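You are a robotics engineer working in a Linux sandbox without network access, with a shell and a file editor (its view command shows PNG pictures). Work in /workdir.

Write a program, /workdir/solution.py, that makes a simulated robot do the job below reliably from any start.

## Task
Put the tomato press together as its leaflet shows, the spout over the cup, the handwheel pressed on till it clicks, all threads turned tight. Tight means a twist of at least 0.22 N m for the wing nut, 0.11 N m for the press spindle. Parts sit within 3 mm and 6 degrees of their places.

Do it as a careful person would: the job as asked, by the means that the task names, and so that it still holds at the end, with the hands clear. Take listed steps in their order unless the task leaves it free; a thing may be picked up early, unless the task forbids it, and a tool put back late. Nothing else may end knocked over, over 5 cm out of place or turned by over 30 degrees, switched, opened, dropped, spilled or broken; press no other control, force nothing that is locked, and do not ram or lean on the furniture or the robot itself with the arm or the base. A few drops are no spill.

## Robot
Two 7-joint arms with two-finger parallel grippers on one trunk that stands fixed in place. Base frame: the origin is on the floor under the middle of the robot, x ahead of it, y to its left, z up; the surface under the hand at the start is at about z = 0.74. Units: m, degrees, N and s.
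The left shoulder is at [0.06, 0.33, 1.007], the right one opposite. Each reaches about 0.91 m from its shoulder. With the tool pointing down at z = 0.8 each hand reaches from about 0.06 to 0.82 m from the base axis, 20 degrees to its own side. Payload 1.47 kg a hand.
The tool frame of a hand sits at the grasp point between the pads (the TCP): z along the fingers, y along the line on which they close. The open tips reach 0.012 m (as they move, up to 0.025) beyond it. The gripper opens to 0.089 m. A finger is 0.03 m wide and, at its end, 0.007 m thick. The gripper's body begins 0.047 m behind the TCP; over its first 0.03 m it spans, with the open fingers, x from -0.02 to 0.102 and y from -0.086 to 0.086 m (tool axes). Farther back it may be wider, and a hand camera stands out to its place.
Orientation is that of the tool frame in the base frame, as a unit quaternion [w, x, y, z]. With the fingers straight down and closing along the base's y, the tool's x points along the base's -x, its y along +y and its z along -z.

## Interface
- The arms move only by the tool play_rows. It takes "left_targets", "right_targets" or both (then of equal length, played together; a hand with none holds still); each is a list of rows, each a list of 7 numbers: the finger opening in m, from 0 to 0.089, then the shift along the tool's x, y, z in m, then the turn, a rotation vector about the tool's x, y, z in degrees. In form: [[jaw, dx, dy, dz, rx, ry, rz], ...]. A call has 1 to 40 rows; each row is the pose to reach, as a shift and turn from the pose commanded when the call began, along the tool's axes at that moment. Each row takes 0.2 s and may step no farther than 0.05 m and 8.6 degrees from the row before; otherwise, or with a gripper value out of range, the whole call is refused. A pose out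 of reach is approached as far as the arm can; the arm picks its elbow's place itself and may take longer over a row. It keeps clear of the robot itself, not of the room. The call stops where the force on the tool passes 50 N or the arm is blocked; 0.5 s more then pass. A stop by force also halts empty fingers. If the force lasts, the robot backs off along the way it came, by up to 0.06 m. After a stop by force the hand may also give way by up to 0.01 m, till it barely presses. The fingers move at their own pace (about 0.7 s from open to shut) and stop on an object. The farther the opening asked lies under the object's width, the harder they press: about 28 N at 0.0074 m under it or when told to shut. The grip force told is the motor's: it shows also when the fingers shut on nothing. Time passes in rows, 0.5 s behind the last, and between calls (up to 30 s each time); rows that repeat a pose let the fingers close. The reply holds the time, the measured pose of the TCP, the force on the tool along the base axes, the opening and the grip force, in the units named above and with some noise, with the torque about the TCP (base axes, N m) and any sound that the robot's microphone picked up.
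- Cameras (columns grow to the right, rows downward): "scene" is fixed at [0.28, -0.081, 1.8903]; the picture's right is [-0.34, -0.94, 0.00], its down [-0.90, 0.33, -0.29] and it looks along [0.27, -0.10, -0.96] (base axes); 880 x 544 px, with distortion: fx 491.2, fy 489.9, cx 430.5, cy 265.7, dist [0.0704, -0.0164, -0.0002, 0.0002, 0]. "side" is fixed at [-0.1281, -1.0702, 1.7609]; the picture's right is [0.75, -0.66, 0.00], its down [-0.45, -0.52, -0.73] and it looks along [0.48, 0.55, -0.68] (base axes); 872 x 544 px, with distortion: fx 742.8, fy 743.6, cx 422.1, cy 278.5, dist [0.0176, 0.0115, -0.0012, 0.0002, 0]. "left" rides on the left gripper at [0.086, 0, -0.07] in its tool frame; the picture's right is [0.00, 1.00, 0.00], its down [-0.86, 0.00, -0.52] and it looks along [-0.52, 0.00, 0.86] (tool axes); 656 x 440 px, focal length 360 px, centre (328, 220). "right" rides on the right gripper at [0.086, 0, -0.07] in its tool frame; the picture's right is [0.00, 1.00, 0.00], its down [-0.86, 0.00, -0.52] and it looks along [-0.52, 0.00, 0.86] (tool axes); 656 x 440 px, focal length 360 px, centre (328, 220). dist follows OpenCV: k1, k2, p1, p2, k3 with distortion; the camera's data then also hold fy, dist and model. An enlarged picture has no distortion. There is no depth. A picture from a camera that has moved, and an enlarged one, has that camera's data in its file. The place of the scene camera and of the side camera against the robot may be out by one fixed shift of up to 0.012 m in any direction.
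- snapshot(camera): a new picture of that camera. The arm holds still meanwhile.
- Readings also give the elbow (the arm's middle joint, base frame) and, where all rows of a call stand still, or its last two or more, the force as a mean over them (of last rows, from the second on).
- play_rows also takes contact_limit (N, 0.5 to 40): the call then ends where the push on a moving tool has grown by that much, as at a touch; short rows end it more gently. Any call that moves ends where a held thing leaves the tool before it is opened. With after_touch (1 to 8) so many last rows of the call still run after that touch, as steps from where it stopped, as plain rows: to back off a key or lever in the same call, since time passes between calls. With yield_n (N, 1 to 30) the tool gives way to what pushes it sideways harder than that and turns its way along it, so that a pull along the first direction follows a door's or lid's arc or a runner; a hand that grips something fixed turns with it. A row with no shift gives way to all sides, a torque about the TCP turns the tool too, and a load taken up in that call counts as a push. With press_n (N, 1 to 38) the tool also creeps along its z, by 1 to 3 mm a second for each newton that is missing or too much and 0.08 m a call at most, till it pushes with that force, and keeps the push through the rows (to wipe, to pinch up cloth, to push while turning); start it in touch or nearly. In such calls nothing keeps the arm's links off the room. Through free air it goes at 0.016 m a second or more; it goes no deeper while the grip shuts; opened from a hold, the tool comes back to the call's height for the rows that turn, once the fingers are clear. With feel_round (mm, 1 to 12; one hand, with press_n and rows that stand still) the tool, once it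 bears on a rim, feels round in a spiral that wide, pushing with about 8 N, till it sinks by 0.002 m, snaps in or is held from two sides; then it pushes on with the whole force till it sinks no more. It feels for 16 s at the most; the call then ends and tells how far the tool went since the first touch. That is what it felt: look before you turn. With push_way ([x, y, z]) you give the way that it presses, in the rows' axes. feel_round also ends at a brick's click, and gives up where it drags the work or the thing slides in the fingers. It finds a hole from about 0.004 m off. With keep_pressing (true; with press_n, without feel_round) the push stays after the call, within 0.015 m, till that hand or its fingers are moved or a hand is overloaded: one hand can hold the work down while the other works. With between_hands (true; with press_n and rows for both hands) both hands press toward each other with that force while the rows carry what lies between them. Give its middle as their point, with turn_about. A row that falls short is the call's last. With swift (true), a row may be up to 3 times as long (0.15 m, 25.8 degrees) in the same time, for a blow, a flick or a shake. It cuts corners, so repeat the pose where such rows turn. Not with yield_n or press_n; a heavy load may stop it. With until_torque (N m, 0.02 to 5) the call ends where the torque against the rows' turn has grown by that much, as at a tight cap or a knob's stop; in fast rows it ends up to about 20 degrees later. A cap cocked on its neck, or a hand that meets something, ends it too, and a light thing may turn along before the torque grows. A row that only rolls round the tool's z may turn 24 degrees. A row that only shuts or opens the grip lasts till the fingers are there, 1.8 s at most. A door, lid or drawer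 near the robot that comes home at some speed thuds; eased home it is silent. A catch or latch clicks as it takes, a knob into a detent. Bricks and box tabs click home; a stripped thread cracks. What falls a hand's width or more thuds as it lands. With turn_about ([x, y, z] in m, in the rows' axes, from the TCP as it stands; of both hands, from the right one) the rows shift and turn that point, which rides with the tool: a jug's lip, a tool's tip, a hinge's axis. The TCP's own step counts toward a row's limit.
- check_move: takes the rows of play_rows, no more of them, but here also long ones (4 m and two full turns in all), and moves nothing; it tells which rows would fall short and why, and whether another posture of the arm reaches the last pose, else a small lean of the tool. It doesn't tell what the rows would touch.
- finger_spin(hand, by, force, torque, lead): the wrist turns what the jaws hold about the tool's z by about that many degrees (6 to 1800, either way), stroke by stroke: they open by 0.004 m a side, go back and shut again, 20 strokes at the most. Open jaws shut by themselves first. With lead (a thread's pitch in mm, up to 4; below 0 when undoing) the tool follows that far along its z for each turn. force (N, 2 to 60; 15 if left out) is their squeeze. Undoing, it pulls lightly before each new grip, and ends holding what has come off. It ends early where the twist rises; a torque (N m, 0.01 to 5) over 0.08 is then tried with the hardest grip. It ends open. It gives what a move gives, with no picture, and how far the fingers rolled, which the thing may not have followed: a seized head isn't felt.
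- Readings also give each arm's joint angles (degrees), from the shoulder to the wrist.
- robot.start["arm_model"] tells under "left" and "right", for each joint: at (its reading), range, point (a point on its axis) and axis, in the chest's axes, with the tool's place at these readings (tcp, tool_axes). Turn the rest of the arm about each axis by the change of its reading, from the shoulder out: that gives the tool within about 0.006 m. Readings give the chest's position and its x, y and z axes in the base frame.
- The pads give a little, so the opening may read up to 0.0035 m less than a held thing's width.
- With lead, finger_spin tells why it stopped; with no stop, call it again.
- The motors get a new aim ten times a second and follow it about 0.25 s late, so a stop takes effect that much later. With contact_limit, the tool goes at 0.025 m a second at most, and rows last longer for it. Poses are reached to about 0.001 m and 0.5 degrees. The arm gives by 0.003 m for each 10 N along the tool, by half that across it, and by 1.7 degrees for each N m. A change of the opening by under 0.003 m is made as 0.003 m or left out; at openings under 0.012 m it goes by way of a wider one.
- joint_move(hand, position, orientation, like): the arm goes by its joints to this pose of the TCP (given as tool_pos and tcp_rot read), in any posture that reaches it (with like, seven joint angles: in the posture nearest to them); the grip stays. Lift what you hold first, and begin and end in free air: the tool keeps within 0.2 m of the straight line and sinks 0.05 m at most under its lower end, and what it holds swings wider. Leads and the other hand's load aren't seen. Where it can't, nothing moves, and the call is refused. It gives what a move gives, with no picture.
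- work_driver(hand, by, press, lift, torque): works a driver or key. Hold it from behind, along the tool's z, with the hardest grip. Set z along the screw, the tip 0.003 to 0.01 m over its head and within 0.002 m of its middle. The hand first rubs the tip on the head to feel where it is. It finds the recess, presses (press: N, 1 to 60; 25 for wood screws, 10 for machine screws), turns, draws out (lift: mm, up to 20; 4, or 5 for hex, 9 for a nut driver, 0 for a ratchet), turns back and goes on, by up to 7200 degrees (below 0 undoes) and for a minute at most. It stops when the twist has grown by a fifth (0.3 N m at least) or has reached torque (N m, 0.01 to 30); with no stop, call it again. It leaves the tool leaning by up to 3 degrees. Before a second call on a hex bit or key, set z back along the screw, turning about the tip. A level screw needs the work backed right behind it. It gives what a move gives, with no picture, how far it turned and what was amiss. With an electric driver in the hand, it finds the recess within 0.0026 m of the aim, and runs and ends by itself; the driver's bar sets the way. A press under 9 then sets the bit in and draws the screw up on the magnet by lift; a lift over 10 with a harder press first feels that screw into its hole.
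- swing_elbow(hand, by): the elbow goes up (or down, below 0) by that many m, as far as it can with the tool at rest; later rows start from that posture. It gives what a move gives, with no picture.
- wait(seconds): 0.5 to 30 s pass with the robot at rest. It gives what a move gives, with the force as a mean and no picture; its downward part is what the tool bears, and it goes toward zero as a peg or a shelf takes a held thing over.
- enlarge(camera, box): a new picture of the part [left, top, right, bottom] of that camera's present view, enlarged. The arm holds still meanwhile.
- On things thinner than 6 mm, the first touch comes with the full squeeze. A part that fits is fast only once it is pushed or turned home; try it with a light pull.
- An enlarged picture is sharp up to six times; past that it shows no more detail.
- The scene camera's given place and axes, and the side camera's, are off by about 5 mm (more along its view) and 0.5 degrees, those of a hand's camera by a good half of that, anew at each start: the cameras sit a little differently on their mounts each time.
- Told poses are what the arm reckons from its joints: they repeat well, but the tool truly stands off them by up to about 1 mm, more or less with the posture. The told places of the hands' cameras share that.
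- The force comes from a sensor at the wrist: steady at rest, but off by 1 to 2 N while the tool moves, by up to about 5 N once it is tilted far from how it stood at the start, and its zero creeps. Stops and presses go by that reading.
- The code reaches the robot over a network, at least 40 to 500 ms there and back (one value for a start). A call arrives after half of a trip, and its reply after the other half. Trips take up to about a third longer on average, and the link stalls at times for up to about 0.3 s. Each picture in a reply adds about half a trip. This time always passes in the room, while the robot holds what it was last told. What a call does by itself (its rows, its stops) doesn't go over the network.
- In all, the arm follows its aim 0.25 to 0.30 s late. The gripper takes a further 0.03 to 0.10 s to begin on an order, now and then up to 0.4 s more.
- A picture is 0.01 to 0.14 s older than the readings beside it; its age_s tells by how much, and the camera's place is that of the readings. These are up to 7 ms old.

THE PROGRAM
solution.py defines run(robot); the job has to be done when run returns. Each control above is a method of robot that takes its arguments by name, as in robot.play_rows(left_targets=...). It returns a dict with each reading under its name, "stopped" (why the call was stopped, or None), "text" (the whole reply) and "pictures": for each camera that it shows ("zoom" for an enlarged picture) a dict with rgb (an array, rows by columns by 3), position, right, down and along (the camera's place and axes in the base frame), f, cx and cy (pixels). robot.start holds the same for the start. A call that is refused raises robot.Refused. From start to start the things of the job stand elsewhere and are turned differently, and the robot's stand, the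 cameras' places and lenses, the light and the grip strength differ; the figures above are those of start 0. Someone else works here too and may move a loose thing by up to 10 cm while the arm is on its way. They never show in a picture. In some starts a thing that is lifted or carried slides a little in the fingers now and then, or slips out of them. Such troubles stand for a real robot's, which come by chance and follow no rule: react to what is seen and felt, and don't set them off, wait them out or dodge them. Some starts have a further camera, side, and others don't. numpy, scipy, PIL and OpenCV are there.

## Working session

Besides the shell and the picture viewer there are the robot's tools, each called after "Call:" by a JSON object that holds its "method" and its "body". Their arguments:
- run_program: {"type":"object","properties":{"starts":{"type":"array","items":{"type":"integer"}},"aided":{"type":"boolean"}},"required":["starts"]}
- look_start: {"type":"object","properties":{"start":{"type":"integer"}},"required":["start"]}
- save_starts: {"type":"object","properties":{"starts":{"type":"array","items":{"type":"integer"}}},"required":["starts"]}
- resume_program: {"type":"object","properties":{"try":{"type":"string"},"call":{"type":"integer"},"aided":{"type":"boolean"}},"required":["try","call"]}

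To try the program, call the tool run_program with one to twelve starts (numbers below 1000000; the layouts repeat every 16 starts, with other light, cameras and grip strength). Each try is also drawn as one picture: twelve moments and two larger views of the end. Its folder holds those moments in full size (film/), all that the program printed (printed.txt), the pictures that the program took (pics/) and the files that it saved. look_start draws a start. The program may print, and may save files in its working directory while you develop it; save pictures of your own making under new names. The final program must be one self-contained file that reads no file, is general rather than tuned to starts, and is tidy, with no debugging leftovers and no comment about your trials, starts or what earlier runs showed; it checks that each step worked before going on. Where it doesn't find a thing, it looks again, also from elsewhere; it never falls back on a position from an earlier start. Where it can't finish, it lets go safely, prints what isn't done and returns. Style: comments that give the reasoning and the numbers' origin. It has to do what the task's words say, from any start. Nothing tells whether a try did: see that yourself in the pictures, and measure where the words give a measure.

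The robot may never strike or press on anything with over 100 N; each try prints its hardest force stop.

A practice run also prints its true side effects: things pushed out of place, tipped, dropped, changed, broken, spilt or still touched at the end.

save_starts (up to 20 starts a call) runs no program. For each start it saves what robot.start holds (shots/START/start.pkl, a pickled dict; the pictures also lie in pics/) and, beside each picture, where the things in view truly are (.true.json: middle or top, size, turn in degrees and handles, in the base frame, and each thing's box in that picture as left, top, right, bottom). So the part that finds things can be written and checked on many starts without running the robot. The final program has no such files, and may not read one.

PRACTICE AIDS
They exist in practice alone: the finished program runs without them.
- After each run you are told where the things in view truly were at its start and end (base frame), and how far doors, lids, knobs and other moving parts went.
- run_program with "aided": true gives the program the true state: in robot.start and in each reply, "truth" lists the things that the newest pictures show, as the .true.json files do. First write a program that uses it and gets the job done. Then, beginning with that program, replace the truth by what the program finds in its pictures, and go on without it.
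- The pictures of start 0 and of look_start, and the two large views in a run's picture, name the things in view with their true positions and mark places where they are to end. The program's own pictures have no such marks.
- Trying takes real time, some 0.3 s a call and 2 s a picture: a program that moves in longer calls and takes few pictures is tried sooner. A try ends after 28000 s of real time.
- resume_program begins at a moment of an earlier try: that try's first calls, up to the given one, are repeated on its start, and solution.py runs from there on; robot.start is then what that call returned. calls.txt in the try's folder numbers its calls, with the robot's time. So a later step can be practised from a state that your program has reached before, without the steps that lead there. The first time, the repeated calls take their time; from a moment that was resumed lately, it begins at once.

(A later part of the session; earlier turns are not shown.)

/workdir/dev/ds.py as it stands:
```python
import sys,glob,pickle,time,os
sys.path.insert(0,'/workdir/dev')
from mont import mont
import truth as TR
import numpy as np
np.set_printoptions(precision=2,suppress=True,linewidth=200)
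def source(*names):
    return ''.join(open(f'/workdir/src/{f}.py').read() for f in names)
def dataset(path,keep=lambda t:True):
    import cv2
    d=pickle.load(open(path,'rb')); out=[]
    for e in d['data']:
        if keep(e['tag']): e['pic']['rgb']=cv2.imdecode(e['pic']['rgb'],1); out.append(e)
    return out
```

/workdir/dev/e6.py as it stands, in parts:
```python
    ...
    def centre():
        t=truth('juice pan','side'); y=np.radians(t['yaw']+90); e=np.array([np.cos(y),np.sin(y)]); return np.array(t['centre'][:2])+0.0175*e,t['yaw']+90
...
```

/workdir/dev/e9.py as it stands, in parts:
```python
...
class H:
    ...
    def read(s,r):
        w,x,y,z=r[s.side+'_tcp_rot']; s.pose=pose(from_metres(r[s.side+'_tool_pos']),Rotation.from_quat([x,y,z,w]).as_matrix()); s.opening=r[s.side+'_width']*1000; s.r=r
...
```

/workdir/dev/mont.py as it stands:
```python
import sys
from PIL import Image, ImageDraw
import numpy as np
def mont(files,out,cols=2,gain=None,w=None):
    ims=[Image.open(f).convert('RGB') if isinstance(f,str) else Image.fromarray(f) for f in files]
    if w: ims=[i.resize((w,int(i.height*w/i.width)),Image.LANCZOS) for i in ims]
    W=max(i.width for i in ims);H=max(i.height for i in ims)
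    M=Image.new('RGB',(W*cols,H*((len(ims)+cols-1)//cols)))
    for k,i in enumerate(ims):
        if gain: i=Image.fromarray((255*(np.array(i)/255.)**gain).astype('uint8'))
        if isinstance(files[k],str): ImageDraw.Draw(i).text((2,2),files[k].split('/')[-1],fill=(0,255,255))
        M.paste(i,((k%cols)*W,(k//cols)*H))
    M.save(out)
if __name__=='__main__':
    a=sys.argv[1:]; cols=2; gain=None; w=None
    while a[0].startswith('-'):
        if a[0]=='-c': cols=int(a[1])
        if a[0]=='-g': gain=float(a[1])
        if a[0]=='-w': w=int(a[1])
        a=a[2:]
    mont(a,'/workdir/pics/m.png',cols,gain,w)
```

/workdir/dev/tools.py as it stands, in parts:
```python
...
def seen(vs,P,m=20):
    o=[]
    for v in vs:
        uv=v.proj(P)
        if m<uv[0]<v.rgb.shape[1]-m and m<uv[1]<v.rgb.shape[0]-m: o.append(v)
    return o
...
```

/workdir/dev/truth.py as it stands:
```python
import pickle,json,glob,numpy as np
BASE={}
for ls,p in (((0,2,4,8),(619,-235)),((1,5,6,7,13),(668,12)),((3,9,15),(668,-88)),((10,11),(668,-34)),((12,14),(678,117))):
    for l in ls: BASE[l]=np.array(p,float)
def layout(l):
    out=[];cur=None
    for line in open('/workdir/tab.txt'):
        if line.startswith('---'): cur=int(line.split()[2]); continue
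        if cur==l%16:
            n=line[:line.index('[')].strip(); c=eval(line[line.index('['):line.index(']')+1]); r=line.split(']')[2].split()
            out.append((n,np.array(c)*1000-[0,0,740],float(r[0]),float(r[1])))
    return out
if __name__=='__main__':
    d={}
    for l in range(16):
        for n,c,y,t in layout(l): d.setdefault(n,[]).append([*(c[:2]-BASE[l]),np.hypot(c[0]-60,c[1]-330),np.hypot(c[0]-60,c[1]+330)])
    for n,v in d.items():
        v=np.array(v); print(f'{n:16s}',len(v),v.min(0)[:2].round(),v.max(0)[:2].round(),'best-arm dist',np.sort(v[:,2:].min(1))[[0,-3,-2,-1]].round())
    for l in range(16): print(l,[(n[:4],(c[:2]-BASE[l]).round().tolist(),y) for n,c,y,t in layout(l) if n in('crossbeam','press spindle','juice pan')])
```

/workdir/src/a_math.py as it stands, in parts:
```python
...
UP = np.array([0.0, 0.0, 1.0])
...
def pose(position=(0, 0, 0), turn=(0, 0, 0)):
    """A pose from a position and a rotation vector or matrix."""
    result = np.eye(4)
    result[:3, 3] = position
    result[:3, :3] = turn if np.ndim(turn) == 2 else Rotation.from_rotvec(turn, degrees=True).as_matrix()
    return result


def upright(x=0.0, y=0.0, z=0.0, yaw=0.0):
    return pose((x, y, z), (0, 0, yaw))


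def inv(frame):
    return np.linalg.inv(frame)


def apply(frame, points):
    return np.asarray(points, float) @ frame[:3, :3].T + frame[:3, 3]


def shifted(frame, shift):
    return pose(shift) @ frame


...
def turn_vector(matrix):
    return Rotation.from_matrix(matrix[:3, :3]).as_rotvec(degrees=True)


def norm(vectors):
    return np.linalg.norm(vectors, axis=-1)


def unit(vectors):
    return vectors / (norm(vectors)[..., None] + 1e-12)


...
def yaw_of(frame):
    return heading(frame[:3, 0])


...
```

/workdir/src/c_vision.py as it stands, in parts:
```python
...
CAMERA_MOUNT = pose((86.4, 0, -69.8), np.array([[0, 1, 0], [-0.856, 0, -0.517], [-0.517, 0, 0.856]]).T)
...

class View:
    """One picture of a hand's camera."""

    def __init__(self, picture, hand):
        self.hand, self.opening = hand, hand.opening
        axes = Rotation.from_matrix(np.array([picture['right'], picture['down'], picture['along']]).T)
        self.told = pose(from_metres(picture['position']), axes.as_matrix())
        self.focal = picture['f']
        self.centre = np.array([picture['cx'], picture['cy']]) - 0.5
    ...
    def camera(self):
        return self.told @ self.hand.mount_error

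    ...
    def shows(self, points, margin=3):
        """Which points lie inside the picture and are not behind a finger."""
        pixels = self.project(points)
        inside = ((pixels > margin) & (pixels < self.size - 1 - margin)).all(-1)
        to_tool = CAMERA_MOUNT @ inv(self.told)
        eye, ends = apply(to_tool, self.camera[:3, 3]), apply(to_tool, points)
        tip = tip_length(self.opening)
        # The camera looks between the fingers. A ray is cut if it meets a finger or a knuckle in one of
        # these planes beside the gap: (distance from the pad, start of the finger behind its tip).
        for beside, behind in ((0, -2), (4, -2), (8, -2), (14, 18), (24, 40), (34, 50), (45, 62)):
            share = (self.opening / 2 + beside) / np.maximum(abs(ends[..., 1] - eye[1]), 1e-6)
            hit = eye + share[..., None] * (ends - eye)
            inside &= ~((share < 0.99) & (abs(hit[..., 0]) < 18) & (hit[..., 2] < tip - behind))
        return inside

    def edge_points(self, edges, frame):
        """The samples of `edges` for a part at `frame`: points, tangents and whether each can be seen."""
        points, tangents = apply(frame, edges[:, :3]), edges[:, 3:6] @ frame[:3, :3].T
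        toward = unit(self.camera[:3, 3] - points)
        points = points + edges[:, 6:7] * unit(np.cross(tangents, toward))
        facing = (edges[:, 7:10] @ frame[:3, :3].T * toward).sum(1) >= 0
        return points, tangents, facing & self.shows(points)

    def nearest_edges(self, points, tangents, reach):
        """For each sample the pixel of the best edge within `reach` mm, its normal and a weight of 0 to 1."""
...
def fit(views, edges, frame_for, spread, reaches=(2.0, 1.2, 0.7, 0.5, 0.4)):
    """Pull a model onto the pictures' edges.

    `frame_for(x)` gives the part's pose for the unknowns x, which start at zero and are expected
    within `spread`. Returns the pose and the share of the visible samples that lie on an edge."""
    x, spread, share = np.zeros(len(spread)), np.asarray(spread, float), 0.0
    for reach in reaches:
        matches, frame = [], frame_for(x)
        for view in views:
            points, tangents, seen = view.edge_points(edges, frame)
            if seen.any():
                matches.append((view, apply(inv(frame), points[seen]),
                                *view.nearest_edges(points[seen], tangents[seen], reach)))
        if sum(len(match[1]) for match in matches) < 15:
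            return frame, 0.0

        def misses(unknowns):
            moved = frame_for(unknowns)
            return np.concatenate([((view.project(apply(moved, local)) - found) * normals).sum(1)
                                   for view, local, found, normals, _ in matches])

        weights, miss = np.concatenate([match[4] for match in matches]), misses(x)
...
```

View /workdir/pics/m.png

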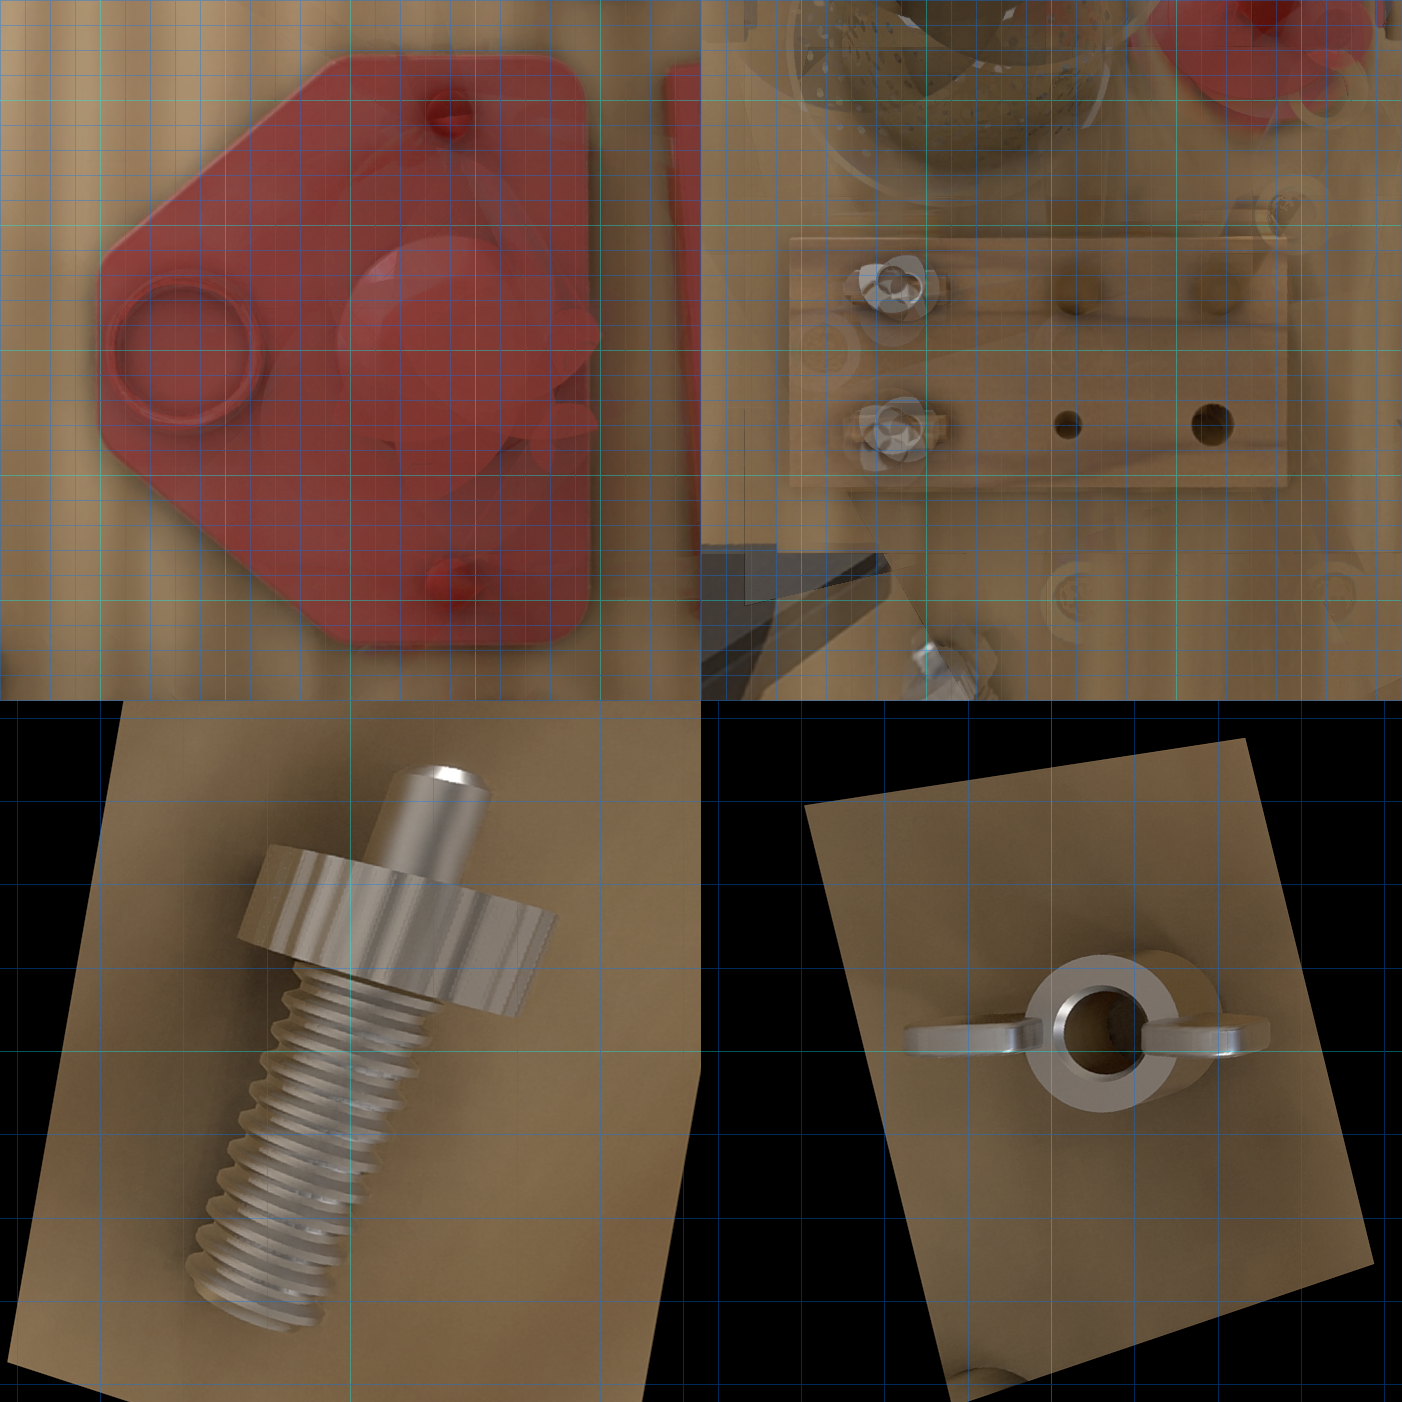

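```bash
cd /workdir && python3 - <<'E'
s=open('src/c_vision.py').read()
s=s.replace("""        facing = (edges[:, 7:10] @ frame[:3, :3].T * toward).sum(1) >= 0
        return points, tangents, facing & self.shows(points)
""","""        return points, tangents, self.shows(points)
""")
s=s.replace('''        points, tangents = apply(frame, edges[:, :3]), edges[:, 3:6] @ frame[:3, :3].T
        toward = unit(self.camera[:3, 3] - points)
        points = points + edges[:, 6:7] * unit(np.cross(tangents, toward))
        return points, tangents, self.shows(points)
''','''        points, tangents = edges_seen_from(self.camera[:3, 3], edges, frame)
        shown = self.shows(points)
        return points[shown], tangents[shown]
''')
s=s.replace('''"""The samples of `edges` for a part at `frame`: points, tangents and whether each can be seen."""''','''"""Points and tangents of the samples that this picture would show of a part at `frame`."""''')
s=s.replace('''            points, tangents, seen = view.edge_points(edges, frame)
            if seen.any():
                matches.append((view, apply(inv(frame), points[seen]),
                                *view.nearest_edges(points[seen], tangents[seen], reach)))
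''','''            points, tangents = view.edge_points(edges, frame)
            if len(points):
                matches.append((view, apply(inv(frame), points), *view.nearest_edges(points, tangents, reach)))
''')
s=s.replace('''class View:''','''def edges_seen_from(eye, edges, frame):
    """Points and tangents of the samples that face the eye; those of round sides move out to the outline."""
    points = apply(frame, edges[:, :3])
    tangents, *faces = (edges[:, k:k + 3] @ frame[:3, :3].T for k in (3, 6, 9))
    toward = unit(eye - points)
    facing = np.maximum(*((face * toward).sum(1) for face in faces)) >= 0
    return (points + edges[:, 12:] * unit(np.cross(tangents, toward)))[facing], tangents[facing]


class View:''')
s+='''class Sweep:
    """Edge directions over a window of the table, pooled from several views, for any height.

    An edge is sharp only at its true height, where all the views agree on it. Directions are kept
    as complex numbers of twice their angle, so grain and wood streaks cancel round a closed rim."""

    def __init__(self, views, middle, half, cell):
        self.cell, self.planes, self.sources = cell, {}, []
        self.corner = np.asarray(middle[:2]) - half
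        self.shape = tuple((2 * np.broadcast_to(half, 2) / cell).astype(int))
        for view in views:
            shrink = min(1.0, 1.3 * view.camera[2, 3] / view.focal / cell)
            image = cv2.resize(view.colour, None, fx=shrink, fy=shrink, interpolation=cv2.INTER_AREA)
            lens = np.array([[view.focal, 0, view.centre[0] + 0.5], [0, view.focal, view.centre[1] + 0.5], [0, 0, 1]])
            lens = np.array([[shrink, 0, -0.5], [0, shrink, -0.5], [0, 0, 1]]) @ lens
            pixels = np.stack(np.meshgrid(*map(np.arange, image.shape[1::-1]), [1]), -1)[:, :, 0]
            rays = pixels[::2, ::2] @ np.linalg.inv(lens).T
            shown = view.shows(apply(view.camera, 300 * rays)).astype(np.float32)
            image = np.dstack([image, cv2.resize(shown, image.shape[1::-1])])
            self.sources.append((image, lens @ inv(view.camera)[:3]))

    def plane(self, z):
        if z not in self.planes:
            total, count = np.zeros(self.shape, np.complex64), np.zeros(self.shape, np.float32)
            to_table = np.array([[0, self.cell, self.corner[0]], [self.cell, 0, self.corner[1]], [0, 0, z], [0, 0, 1]])
            for image, projection in self.sources:
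                flat = cv2.warpPerspective(image, projection @ to_table, self.shape[::-1], flags=cv2.WARP_INVERSE_MAP + 1)
                shown = cv2.erode((flat[..., 3] > 0.99).astype(np.uint8), np.ones((3, 3)))
                left, top, width, height = cv2.boundingRect(shown)
                if width:
                    box = np.s_[top:top + height, left:left + width]
                    dx, dy = (cv2.Sobel(flat[box], -1, *order, scale=1 / 8)[..., :3] for order in ((0, 1), (1, 0)))
                    doubled = ((dx + 1j * dy) ** 2).sum(-1)
                    total[box] += shown[box] * doubled / (abs(doubled) + 0.04 ** 2)
                    count[box] += shown[box]
            self.planes[z] = total / (count + 0.1)
        return self.planes[z]

    def scores(self, edges, frame):
        """For each cell, how well the part fits when shifted from `frame` to there: -1 to 1."""
        points, tangents = edges_seen_from(1e4 * UP, edges, frame)
        weights = -(tangents[:, 0] - 1j * tangents[:, 1]) ** 2
        heights = np.round(points[:, 2] / 3) * 3
        total = np.zeros(self.shape, np.complex64)
        rows, columns = self.shape
        for (i, j), z, weight in zip(np.round(points[:, :2] / self.cell).astype(int), heights, weights):
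            if abs(i) < rows and abs(j) < columns:
                source = self.plane(z)[max(i, 0):rows + min(i, 0), max(j, 0):columns + min(j, 0)]
                total[max(-i, 0):rows + min(-i, 0), max(-j, 0):columns + min(-j, 0)] += np.complex64(weight) * source
        return total.real / abs(weights).sum()

    def peaks(self, edges, frames, count, apart):
        """The best (score, pose) pairs over all the window and all of `frames`, at least `apart` mm apart."""
        maps = np.array([self.scores(edges, frame) for frame in frames])
        best, found = maps.max(0), []
        for _ in range(count):
            i, j = np.unravel_index(best.argmax(), best.shape)
            place = (*(self.corner + self.cell * np.array([i, j])), 0)
            found.append((best[i, j], shifted(frames[maps[:, i, j].argmax()], place)))
            cv2.circle(best, (int(j), int(i)), int(apart / self.cell), -1, -1)
        return found


'''
open('src/c_vision.py','w').write(s)
E
cat > src/d_parts.py <<'E'
# ---------------------------------------------------------------------------------------------
# The parts, as measured in calibrated pictures of the hand cameras. Each has its origin in the
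# middle of its underside, as it stands in the finished press.
# ---------------------------------------------------------------------------------------------
ROD_Y, ROD_TOP, PEDESTAL_TOP, RING_X = 94.0, 213.7, 80.0, -106.0


def rim(radius, z, x=0.0, y=0.0, up=1, out=1, keep=None):
    """Edge samples of a circle between a face that looks `up` and a wall that looks `out`.

    A sample is a point, its tangent, the normals of its two faces and the radius of a round side."""
    angles = np.linspace(0, 2 * np.pi, int(np.clip(3 * radius, 24, 90)), endpoint=False)
    radial = np.stack([np.cos(angles), np.sin(angles), 0 * angles], 1)
    edges = np.hstack([radial * radius + (x, y, z), np.cross(UP, radial), 0 * radial + up * UP, out * radial,
                       0 * radial[:, :1]])
    return edges if keep is None else edges[keep(edges[:, 0], edges[:, 1])]


def line(start, end, radius=0.0, step=2.5):
    """Edge samples of a straight edge or, with a radius, of both outlines of a cylinder."""
    start, end = np.array(start, float), np.array(end, float)
    return np.array([[*point, *unit(end - start), *np.zeros(6), side] for side in {radius, -radius}
                     for point in np.linspace(start, end, max(3, int(norm(end - start) / step)))])


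def both_sides(*edges):
    """The edges and their mirror images across y = 0."""
    edges = np.vstack(edges)
    return np.vstack([edges, edges * ([1, -1, 1] * 4 + [1])])


def moved(edges, frame):
    vectors = [edges[:, k:k + 3] @ frame[:3, :3].T for k in (3, 6, 9)]
    return np.hstack([apply(frame, edges[:, :3]), *vectors, edges[:, 12:]])


BASE_RIMS = np.vstack([rim(47.95, PEDESTAL_TOP), rim(30.45, 16, RING_X), rim(26.3, 16, RING_X),
                       both_sides(rim(4.25, ROD_TOP, y=ROD_Y), rim(9.85, PEDESTAL_TOP, y=ROD_Y))])
BASE_OUTLINE = both_sides(*(line((*a, 9), (*b, 9), step=6) for a, b in (
    ((55.5, 0), (55.5, 98)), ((36, 118), (-38, 118)), ((-54, 111), (-135, 40)), ((-140.5, 26), (-140.5, 0)))))
EDGES = {
    'base': np.vstack([BASE_RIMS, BASE_OUTLINE]),
    'cup': np.vstack([rim(28, 60), rim(26.25, 60)]),
    'sieve': np.vstack([rim(29, 21), rim(22, 21)]),
    'pan': np.vstack([*(rim(r, 22, keep=lambda x, y: x > -70) for r in (74.75, 71.75)), both_sides(
        rim(6, 3, y=ROD_Y), line((-100, 13.5, 22), (-76, 13.5, 22)), line((-100, 10.5, 22), (-76, 10.5, 22)),
        line((14, 82, 3), (14, 107, 3)), line((-14, 82, 3), (-14, 107, 3)), line((-13, 108, 3), (13, 108, 3)))]),
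    'tray': np.vstack([rim(56, 18), rim(53.75, 18)]),
    'basket': np.vstack([rim(51.5, 72), rim(49, 72)]),
    'plate': np.vstack([rim(11, 83), rim(6.5, 83), rim(47, 4.5)[::2]]),
    'pad': np.vstack([rim(12, 17.5), rim(13, 7, up=-1), line((0, 0, 8), (0, 0, 16), 13, 1.5)]),
    'tube': np.vstack([rim(9, 104), rim(6.5, 104)]),
    'beam': both_sides(line((16, 0, 16), (16, 110, 16), step=4), line((-16, 0, 16), (-16, 110, 16), step=4),
                       line((-14, 112, 16), (14, 112, 16)), rim(5.45, 16, y=ROD_Y),
                       rim(8.25, 16, keep=lambda x, y: y > 0)),
    'washer': np.vstack([rim(12.5, 2.5), rim(5.5, 2.5)]),
    'nut': np.vstack([*(rim(r, 11.7, keep=lambda x, y: abs(y) > 2.4) for r in (10, 6.25)),
                      both_sides(*(line((12 * s, 1.8, 21), (19 * s, 1.8, 21), step=1.2) for s in (1, -1)))]),
    'spindle': np.vstack([rim(15, 56), rim(15, 44, up=-1), line((0, 0, 45), (0, 0, 55), 15, 1.5), rim(4.5, 69),
                          line((0, 0, 58), (0, 0, 67), 5.5, 1.5), line((0, 0, 2), (0, 0, 42), 7.5), rim(6.5, 0, up=-1)]),
    'wheel': np.vstack([*(rim(39.5, 5.5) + np.eye(13)[12] * side for side in (5.5, -5.5)), rim(13.5, 25), rim(10.5, 28.2)]),
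}
E
cat > dev/t2.py <<'E'
import sys; sys.path.insert(0,'/workdir/dev')
from ds import *
exec(source('a_math','b_arm','c_vision','d_parts'))
class H:
    def __init__(s): s.opening=89; s.mount_error=np.eye(4)
def calibrate(vs,h,B,E,sp=(5,5,2,1,3,3,3,.3,.3,.3)):
    def ff(u):
        h.mount_error=pose(u[4:7],u[7:10]); return B@upright(*u[:4])
    return fit(vs,E,ff,sp,(7,7,5,4,3,2,1.2,.7,.5,.4))
def load(run,keep):
    hs={'left':H(),'right':H()}; vs=[]
    for e in dataset(run+'/data.pkl',keep):
        hs[e['side']].opening=e['opening']; v=View(e['pic'],hs[e['side']]); v.tag=e['tag']; v.side=e['side']; vs.append(v)
    return hs,vs
if __name__=='__main__':
  for run in sorted(glob.glob('runs/010_*')):
    st=int(run.split('start')[1]); hs,vs=load(run,lambda t:t[:3] in('cal','rod'))
    touch=[l.split()[1:3] for l in open(run+'/log.txt') if 'TOUCH' in l][0]
    for side,h in hs.items():
        cv=[v for v in vs if v.side==side and v.tag[:3]=='cal']; t=time.time()
        B,s=calibrate(cv,h,upright(*TR.BASE[st%16]),EDGES['base'])
        m=h.mount_error.copy()
        if len(sys.argv)>1:
            def ff(u): h.mount_error=m@pose(u[4:7],u[7:10]); return B@upright(*u[:4])
            B,s=fit(cv,BASE_RIMS,ff,(5,5,2,1,3,3,3,.3,.3,.3),(1,.7,.5,.4))
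        print(st,side[0],B[:3,3]-np.r_[TR.BASE[st%16],0],round(yaw_of(B),2),round(s,2),h.mount_error[:3,3],turn_vector(h.mount_error),'touch %.2f'%(float(touch[1])-80) if touch[0]==side else '',end=' ')
        for v in vs:
            if v.side==side and v.tag[:3]=='rod':
                F,s=fit([v],rim(4.25,ROD_TOP),lambda u:B@upright(u[0],u[1]+(94 if side=='left' else -94)),(2,2),(1.5,1,.5,.3)); d=(inv(B)@F)[:2,3]; print((d-[0,94 if side=='left' else -94]).round(1),end='')
        print()
E
python3 dev/t2.py; python3 dev/t2.py 1
```

```text
16 l [ 1.87  0.84 -0.16] -0.27 0.54 [-1.06 -0.61 -0.3 ] [-0.08 -0.15 -0.09]  
16 r [ 1.1  -0.12 -0.28] -0.33 0.6 [3.31 1.   3.48] [ 0.21  0.15 -0.07] touch 0.38 [-0.1  0.1][0. 0.][0.7 0.1][0.4 0.5]
17 l [1.44 1.72 0.15] 0.17 0.51 [ 1.76 -0.75 -0.92] [0.02 0.17 0.09] touch 0.38 [0.1 0.2][0.3 0.1][0.3 0.2][-0.   0.4]
17 r [ 2.29  2.17 -0.84] -0.01 0.51 [1.01 1.93 1.49] [-0.17 -0.12 -0.1 ]  [0.  0.6][-0.2  0.1][ 0.2 -0.1][0.5 0.1]
18 l [ 1.92 -1.25  0.59] -0.13 0.53 [ 4.41  1.43 -0.23] [0.06 0.35 0.07]  
18 r [ 1.32  0.39 -0.4 ] 0.03 0.66 [-0.83  2.24  3.14] [ 0.13 -0.09  0.29] touch -0.42 [0.3 0.1][0.  0.2][0.4 0.3][0.2 0.5]
19 l [ 1.54  3.5  -0.28] -0.24 0.64 [-0.31 -0.44 -6.35] [ 0.21 -0.2  -0.06]  
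19 r [1.37 1.47 1.18] -0.02 0.57 [-0.19  1.89  1.67] [ 0.18 -0.11  0.04] touch 1.48 [-0.5  0. ][-0.  -0.2][0.3 0.3][0.1 0.7]
22 l [2.42 4.71 0.24] -0.26 0.53 [ 0.02 -0.11  0.23] [ 0.16 -0.12 -0.08] touch 0.18 [-0.1  0.3][-0.5  0.3][-0.2 -0.1][ 0.  -0.4]
22 r [ 1.5   3.21 -0.76] 0.1 0.64 [ 0.13 -0.41 -7.03] [ 0.29  0.04 -0.04]  [-0.3  0. ][-0.2  0.1][-0.4  0.1][0.1 0.2]
23 l [ 2.8   2.97 -0.35] 0.06 0.52 [-1.04  3.67 -4.74] [-0.06 -0.16 -0.02] touch 0.38 [0.5 0.1][0.  0.4][-0.1 -0.1][ 0.2 -0.2]
23 r [ 2.1   3.72 -1.33] -0.05 0.56 [-1.33  0.45  2.12] [ 0.19 -0.01 -0.04]  [-0.1  0.3][-0.5  0.1][0.3 0.1][0.5 0.2]
25 l [0.97 1.66 0.37] -0.21 0.52 [-0.97  2.36  0.31] [-0.01 -0.17  0.11]  
25 r [ 1.83  2.29 -0.02] -0.03 0.55 [-1.45  2.91  2.32] [ 0.06 -0.08  0.14] touch 0.28 [-0.1  0.4][-0.5  0.2][ 0.6 -0. ][0.2 0.4]
28 l [-7.21 -0.74 -2.01] 0.01 0.58 [ 0.92  2.54 -2.28] [-0.07  0.04  0.05] touch -1.12 [ 0.1 -0. ][-0.6  0.2][-0.5 -0.3][ 0.  -0.2]
28 r [-8.29 -1.35 -0.41] 0.0 0.59 [-1.65  1.32 -0.71] [ 0.16 -0.34 -0.17]  
16 l [ 1.92  0.8  -0.29] -0.29 0.59 [-1.07 -0.91 -0.14] [-0.12 -0.14 -0.13]  
16 r [ 1.11 -0.13 -0.33] -0.35 0.66 [3.41 1.15 3.55] [ 0.23  0.13 -0.06] touch 0.38 [-0.1  0.1][-0.  0.][ 0.7 -0. ][0.6 0.5]
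17 l [1.44 1.75 0.15] 0.16 0.55 [ 1.69 -0.81 -0.89] [0.01 0.18 0.1 ] touch 0.38 [0.1 0.2][0.3 0.1][0.3 0.2][-0.1  0.4]
17 r [ 2.39  2.17 -0.8 ] -0.0 0.54 [1.59 1.56 1.95] [-0.22 -0.2  -0.11]  [-0.1  0.4][-0.5 -0.1][ 0.5 -0.4][0.2 0.4]
18 l [ 1.86 -1.09  0.73] -0.04 0.56 [ 4.01  1.59 -0.28] [0.07 0.42 0.04]  
18 r [ 1.37  0.41 -0.53] -0.05 0.72 [-0.64  2.26  3.31] [ 0.14 -0.13  0.38] touch -0.42 [0.2 0.1][0.1 0.1][0.5 0.2][0.3 0.4]
19 l [ 1.52  3.51 -0.32] -0.24 0.69 [-0.3  -0.05 -6.59] [ 0.26 -0.2  -0.07]  
19 r [1.5  1.43 1.14] -0.13 0.61 [-0.02  2.07  1.79] [ 0.22 -0.13  0.15] touch 1.48 [-0.6  0.2][-0.1 -0.2][0.3 0.3][0.2 0.8]
22 l [2.39 4.66 0.16] -0.26 0.57 [ 0.16 -0.21  0.25] [ 0.14 -0.14 -0.11] touch 0.18 [-0.1  0.4][-0.6  0.3][-0.3 -0.2][ 0.1 -0.3]
22 r [ 1.52  3.2  -0.8 ] 0.12 0.69 [ 0.09 -0.14 -7.14] [ 0.33  0.05 -0.06]  [-0.4  0.1][-0.4  0. ][-0.4 -0.1][0.2 0.2]
23 l [ 2.7   3.02 -0.21] 0.06 0.55 [-0.94  3.83 -5.01] [-0.06 -0.17 -0.03] touch 0.38 [0.4 0.2][0.  0.3][-0.  -0.2][ 0.3 -0.3]
23 r [ 2.2   3.66 -1.47] -0.09 0.61 [-1.34  0.65  2.11] [ 0.22 -0.   -0.02]  [0.  0.5][-0.1  0. ][ 0.2 -0. ][0.  0.1]
25 l [0.94 1.73 0.44] -0.28 0.54 [-0.83  2.52  0.08] [ 0.01 -0.2   0.2 ]  
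25 r [ 1.87  2.3  -0.1 ] -0.08 0.58 [-1.53  3.06  2.41] [ 0.09 -0.07  0.18] touch 0.28 [-0.   0.5][-0.6  0.2][ 0.5 -0.1][0.2 0.3]
28 l [-7.25 -0.62 -1.98] 0.12 0.6 [ 0.5   2.52 -2.29] [-0.09  0.1   0.01] touch -1.12 [ 0.4 -0.2][-0.3  0.3][-0.5 -0.3][ 0.1 -0.4]
28 r [-8.41 -1.44 -0.29] -0.02 0.64 [-1.44  1.52 -0.77] [ 0.17 -0.37 -0.18]  
```

```bash
cd /workdir && python3 - <<'E'
s=open('src/c_vision.py').read()
s=s.replace("return self.told @ self.hand.mount_error","return self.hand.to_world @ self.told @ self.hand.mount_error")
s=s.replace("to_tool = CAMERA_MOUNT @ inv(self.told)","to_tool = CAMERA_MOUNT @ inv(self.hand.to_world @ self.told)")
open('src/c_vision.py','w').write(s)
s=open('dev/t2.py').read()
s=s.replace("s.mount_error=np.eye(4)","s.mount_error=np.eye(4); s.to_world=np.eye(4)")
open('dev/t2.py','w').write(s)
E
cat > dev/t3.py <<'E'
import sys; sys.path.insert(0,'/workdir/dev')
from t2 import *
NAME={'juice cup':'cup','seed sieve':'sieve','juice pan':'pan','drain tray':'tray','press basket':'basket','pressing plate':'plate','thrust pad':'pad','spacer tube':'tube','crossbeam':'beam','washer':'washer','wing nut':'nut','press spindle':'spindle','handwheel':'wheel'}
def ready(run):
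    st=int(run.split('start')[1]); hs,vs=load(run,lambda t:t[:3]=='cal' or t[:2]=='sv'); Bs=[]
    for side,h in hs.items():
        B,s=calibrate([v for v in vs if v.side==side and v.tag[:3]=='cal'],h,upright(*TR.BASE[st%16]),EDGES['base']); h.to_world=inv(B); Bs.append(B[:3,3])
    o=np.mean(Bs,0); tr=[(NAME[n],c-o,y,t) for n,c,y,t in TR.layout(st)]
    return st,hs,[v for v in vs if v.tag[:2]=='sv'],tr
def lying(lean,centre_z,height): return shifted(pose(turn=(0,lean,0))@upright(z=-centre_z),height*UP)
def turns(rest,step,upto=360): return [upright(yaw=a)@rest for a in range(0,upto,step)]
I=np.eye(4)
FR={k:[I] for k in EDGES}; FR.update(pan=turns(I,6),beam=turns(I,3,180),nut=turns(I,15,180),spindle=turns(lying(80,34.5,13),12),pad=[I]+turns(lying(49,8.75,11),30))
if __name__=='__main__':
  for run in sorted(glob.glob('runs/010_*'))[int(sys.argv[1])::int(sys.argv[2])]:
    st,hs,vs,tr=ready(run); t=time.time()
    sw=Sweep(vs,(0,0),np.array([360,600]),1.25); big=Sweep(vs,(0,0),np.array([360,600]),2.0); out=[]
    for k in EDGES:
        if k=='base': continue
        pk=(big if k in('pan','beam') else sw).peaks(EDGES[k][::2],FR[k],5,20); T=[c for n,c,y,t in tr if n==k]; o=k+':'
        for s,F in pk:
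            c=apply(F,(0,0,34.5 if k=='spindle' else 0)); d=min(norm((c-x)[:2]) for x in T)
            near=min(tr,key=lambda e:norm((e[1]-c)[:2]))
            o+=' %.2f%s'%(s,'*' if d<(15 if k=='pan' else 5) else '('+near[0][:2]+')' if norm((near[1]-c)[:2])<40 else '')
        out.append(o)
    print(st,round(time.time()-t),' | '.join(out),flush=True)
E
export OMP_NUM_THREADS=1 OPENBLAS_NUM_THREADS=1; (python3 dev/t3.py 0 4 > /tmp/a & python3 dev/t3.py 3 4 > /tmp/b; wait; cat /tmp/a /tmp/b)
```

```text
16 10 cup: 0.91* 0.42(si) 0.39(si) 0.32(wh) 0.32 | sieve: 0.88* 0.60 0.35(wh) 0.30(wh) 0.30(wh) | pan: 0.64* 0.28* 0.27 0.25(tr) 0.25(pa) | tray: 0.84* 0.43(pl) 0.38(wh) 0.37(wh) 0.36(ba) | basket: 0.93* 0.41(tr) 0.34(tr) 0.32 0.30 | plate: 0.77* 0.48(wh) 0.29(wa) 0.28(tr) 0.27(be) | pad: 0.62* 0.51(be) 0.48(wh) 0.46(wa) 0.46(wh) | tube: 0.67(pl) 0.58(wa) 0.48(be) 0.46 0.42 | beam: 0.82* 0.47(be) 0.45(be) 0.45 0.44 | washer: 0.55(wa) 0.52 0.44(wh) 0.44(wh) 0.42(nu) | nut: 0.72* 0.49* 0.45 0.45 0.45 | spindle: 0.42* 0.28 0.27(be) 0.26 0.26 | wheel: 0.71* 0.30 0.28(pl) 0.27 0.25(tr)
22 10 cup: 0.91* 0.35(si) 0.34(si) 0.31 0.31(wh) | sieve: 0.86* 0.66 0.34(wh) 0.34(wh) 0.28(tr) | pan: 0.70* 0.25* 0.23(pa) 0.21(tr) 0.21 | tray: 0.79* 0.42(ba) 0.35(wh) 0.34(wh) 0.33(tr) | basket: 0.92* 0.60(tr) 0.37 0.32 0.26 | plate: 0.79* 0.44(wh) 0.37(nu) 0.35(tr) 0.33(ba) | pad: 0.91* 0.57(wa) 0.52(wh) 0.47(nu) 0.46 | tube: 0.72(nu) 0.58(nu) 0.57(wa) 0.51(tu) 0.48 | beam: 0.61* 0.44(be) 0.44(be) 0.43 0.41 | washer: 0.52(wh) 0.49(wh) 0.48(wh) 0.44(nu) 0.43 | nut: 0.72* 0.43 0.43 0.43 0.43 | spindle: 0.47* 0.26 0.26 0.26 0.25 | wheel: 0.74* 0.37(pl) 0.31 0.28 0.28(si)
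19 10 cup: 0.81* 0.36(wh) 0.31 0.31(si) 0.29(si) | sieve: 0.79* 0.66 0.37(wh) 0.34(wh) 0.32(cu) | pan: 0.77* 0.26 0.26(tr) 0.25(pa) 0.25(pa) | tray: 0.82* 0.42(ba) 0.38(pl) 0.38(tr) 0.32(wh) | basket: 0.88* 0.34(tr) 0.33(tr) 0.32 0.26 | plate: 0.66* 0.39(wh) 0.36(tr) 0.30(wh) 0.28(wa) | pad: 0.86* 0.57(wh) 0.51(wh) 0.51(wa) 0.51(wh) | tube: 0.65(wa) 0.51(nu) 0.48(tu) 0.45 0.45 | beam: 0.59* 0.43 0.42 0.41(be) 0.40 | washer: 0.53 0.51(wh) 0.49(wh) 0.49 0.47(wh) | nut: 0.73* 0.69* 0.51(be) 0.44 0.44 | spindle: 0.40* 0.26 0.26(wh) 0.25 0.25 | wheel: 0.73* 0.32(pl) 0.31 0.27 0.27(ba)
28 11 cup: 0.92* 0.36(wh) 0.35(si) 0.32 0.32 | sieve: 0.78* 0.62 0.36(wh) 0.28(wh) 0.28(wa) | pan: 0.72* 0.27 0.26(tr) 0.25 0.25(pa) | tray: 0.68* 0.38(pl) 0.35(wh) 0.33(ba) 0.31(wh) | basket: 0.92* 0.36(tr) 0.34 0.29 0.28 | plate: 0.80* 0.48(wh) 0.30(wh) 0.30(wa) 0.26(tr) | pad: 0.71(pa) 0.56(wh) 0.50 0.50(wa) 0.49(be) | tube: 0.48(pl) 0.41(tu) 0.41(wa) 0.40 0.40(tu) | beam: 0.82* 0.47(be) 0.46(be) 0.44(be) 0.44 | washer: 0.58(wa) 0.54 0.43(wa) 0.42(wh) 0.42(nu) | nut: 0.83* 0.53* 0.47(be) 0.45 0.44 | spindle: 0.48* 0.27 0.26(wh) 0.25(wh) 0.25(nu) | wheel: 0.73* 0.31(pl) 0.31 0.24 0.24
```

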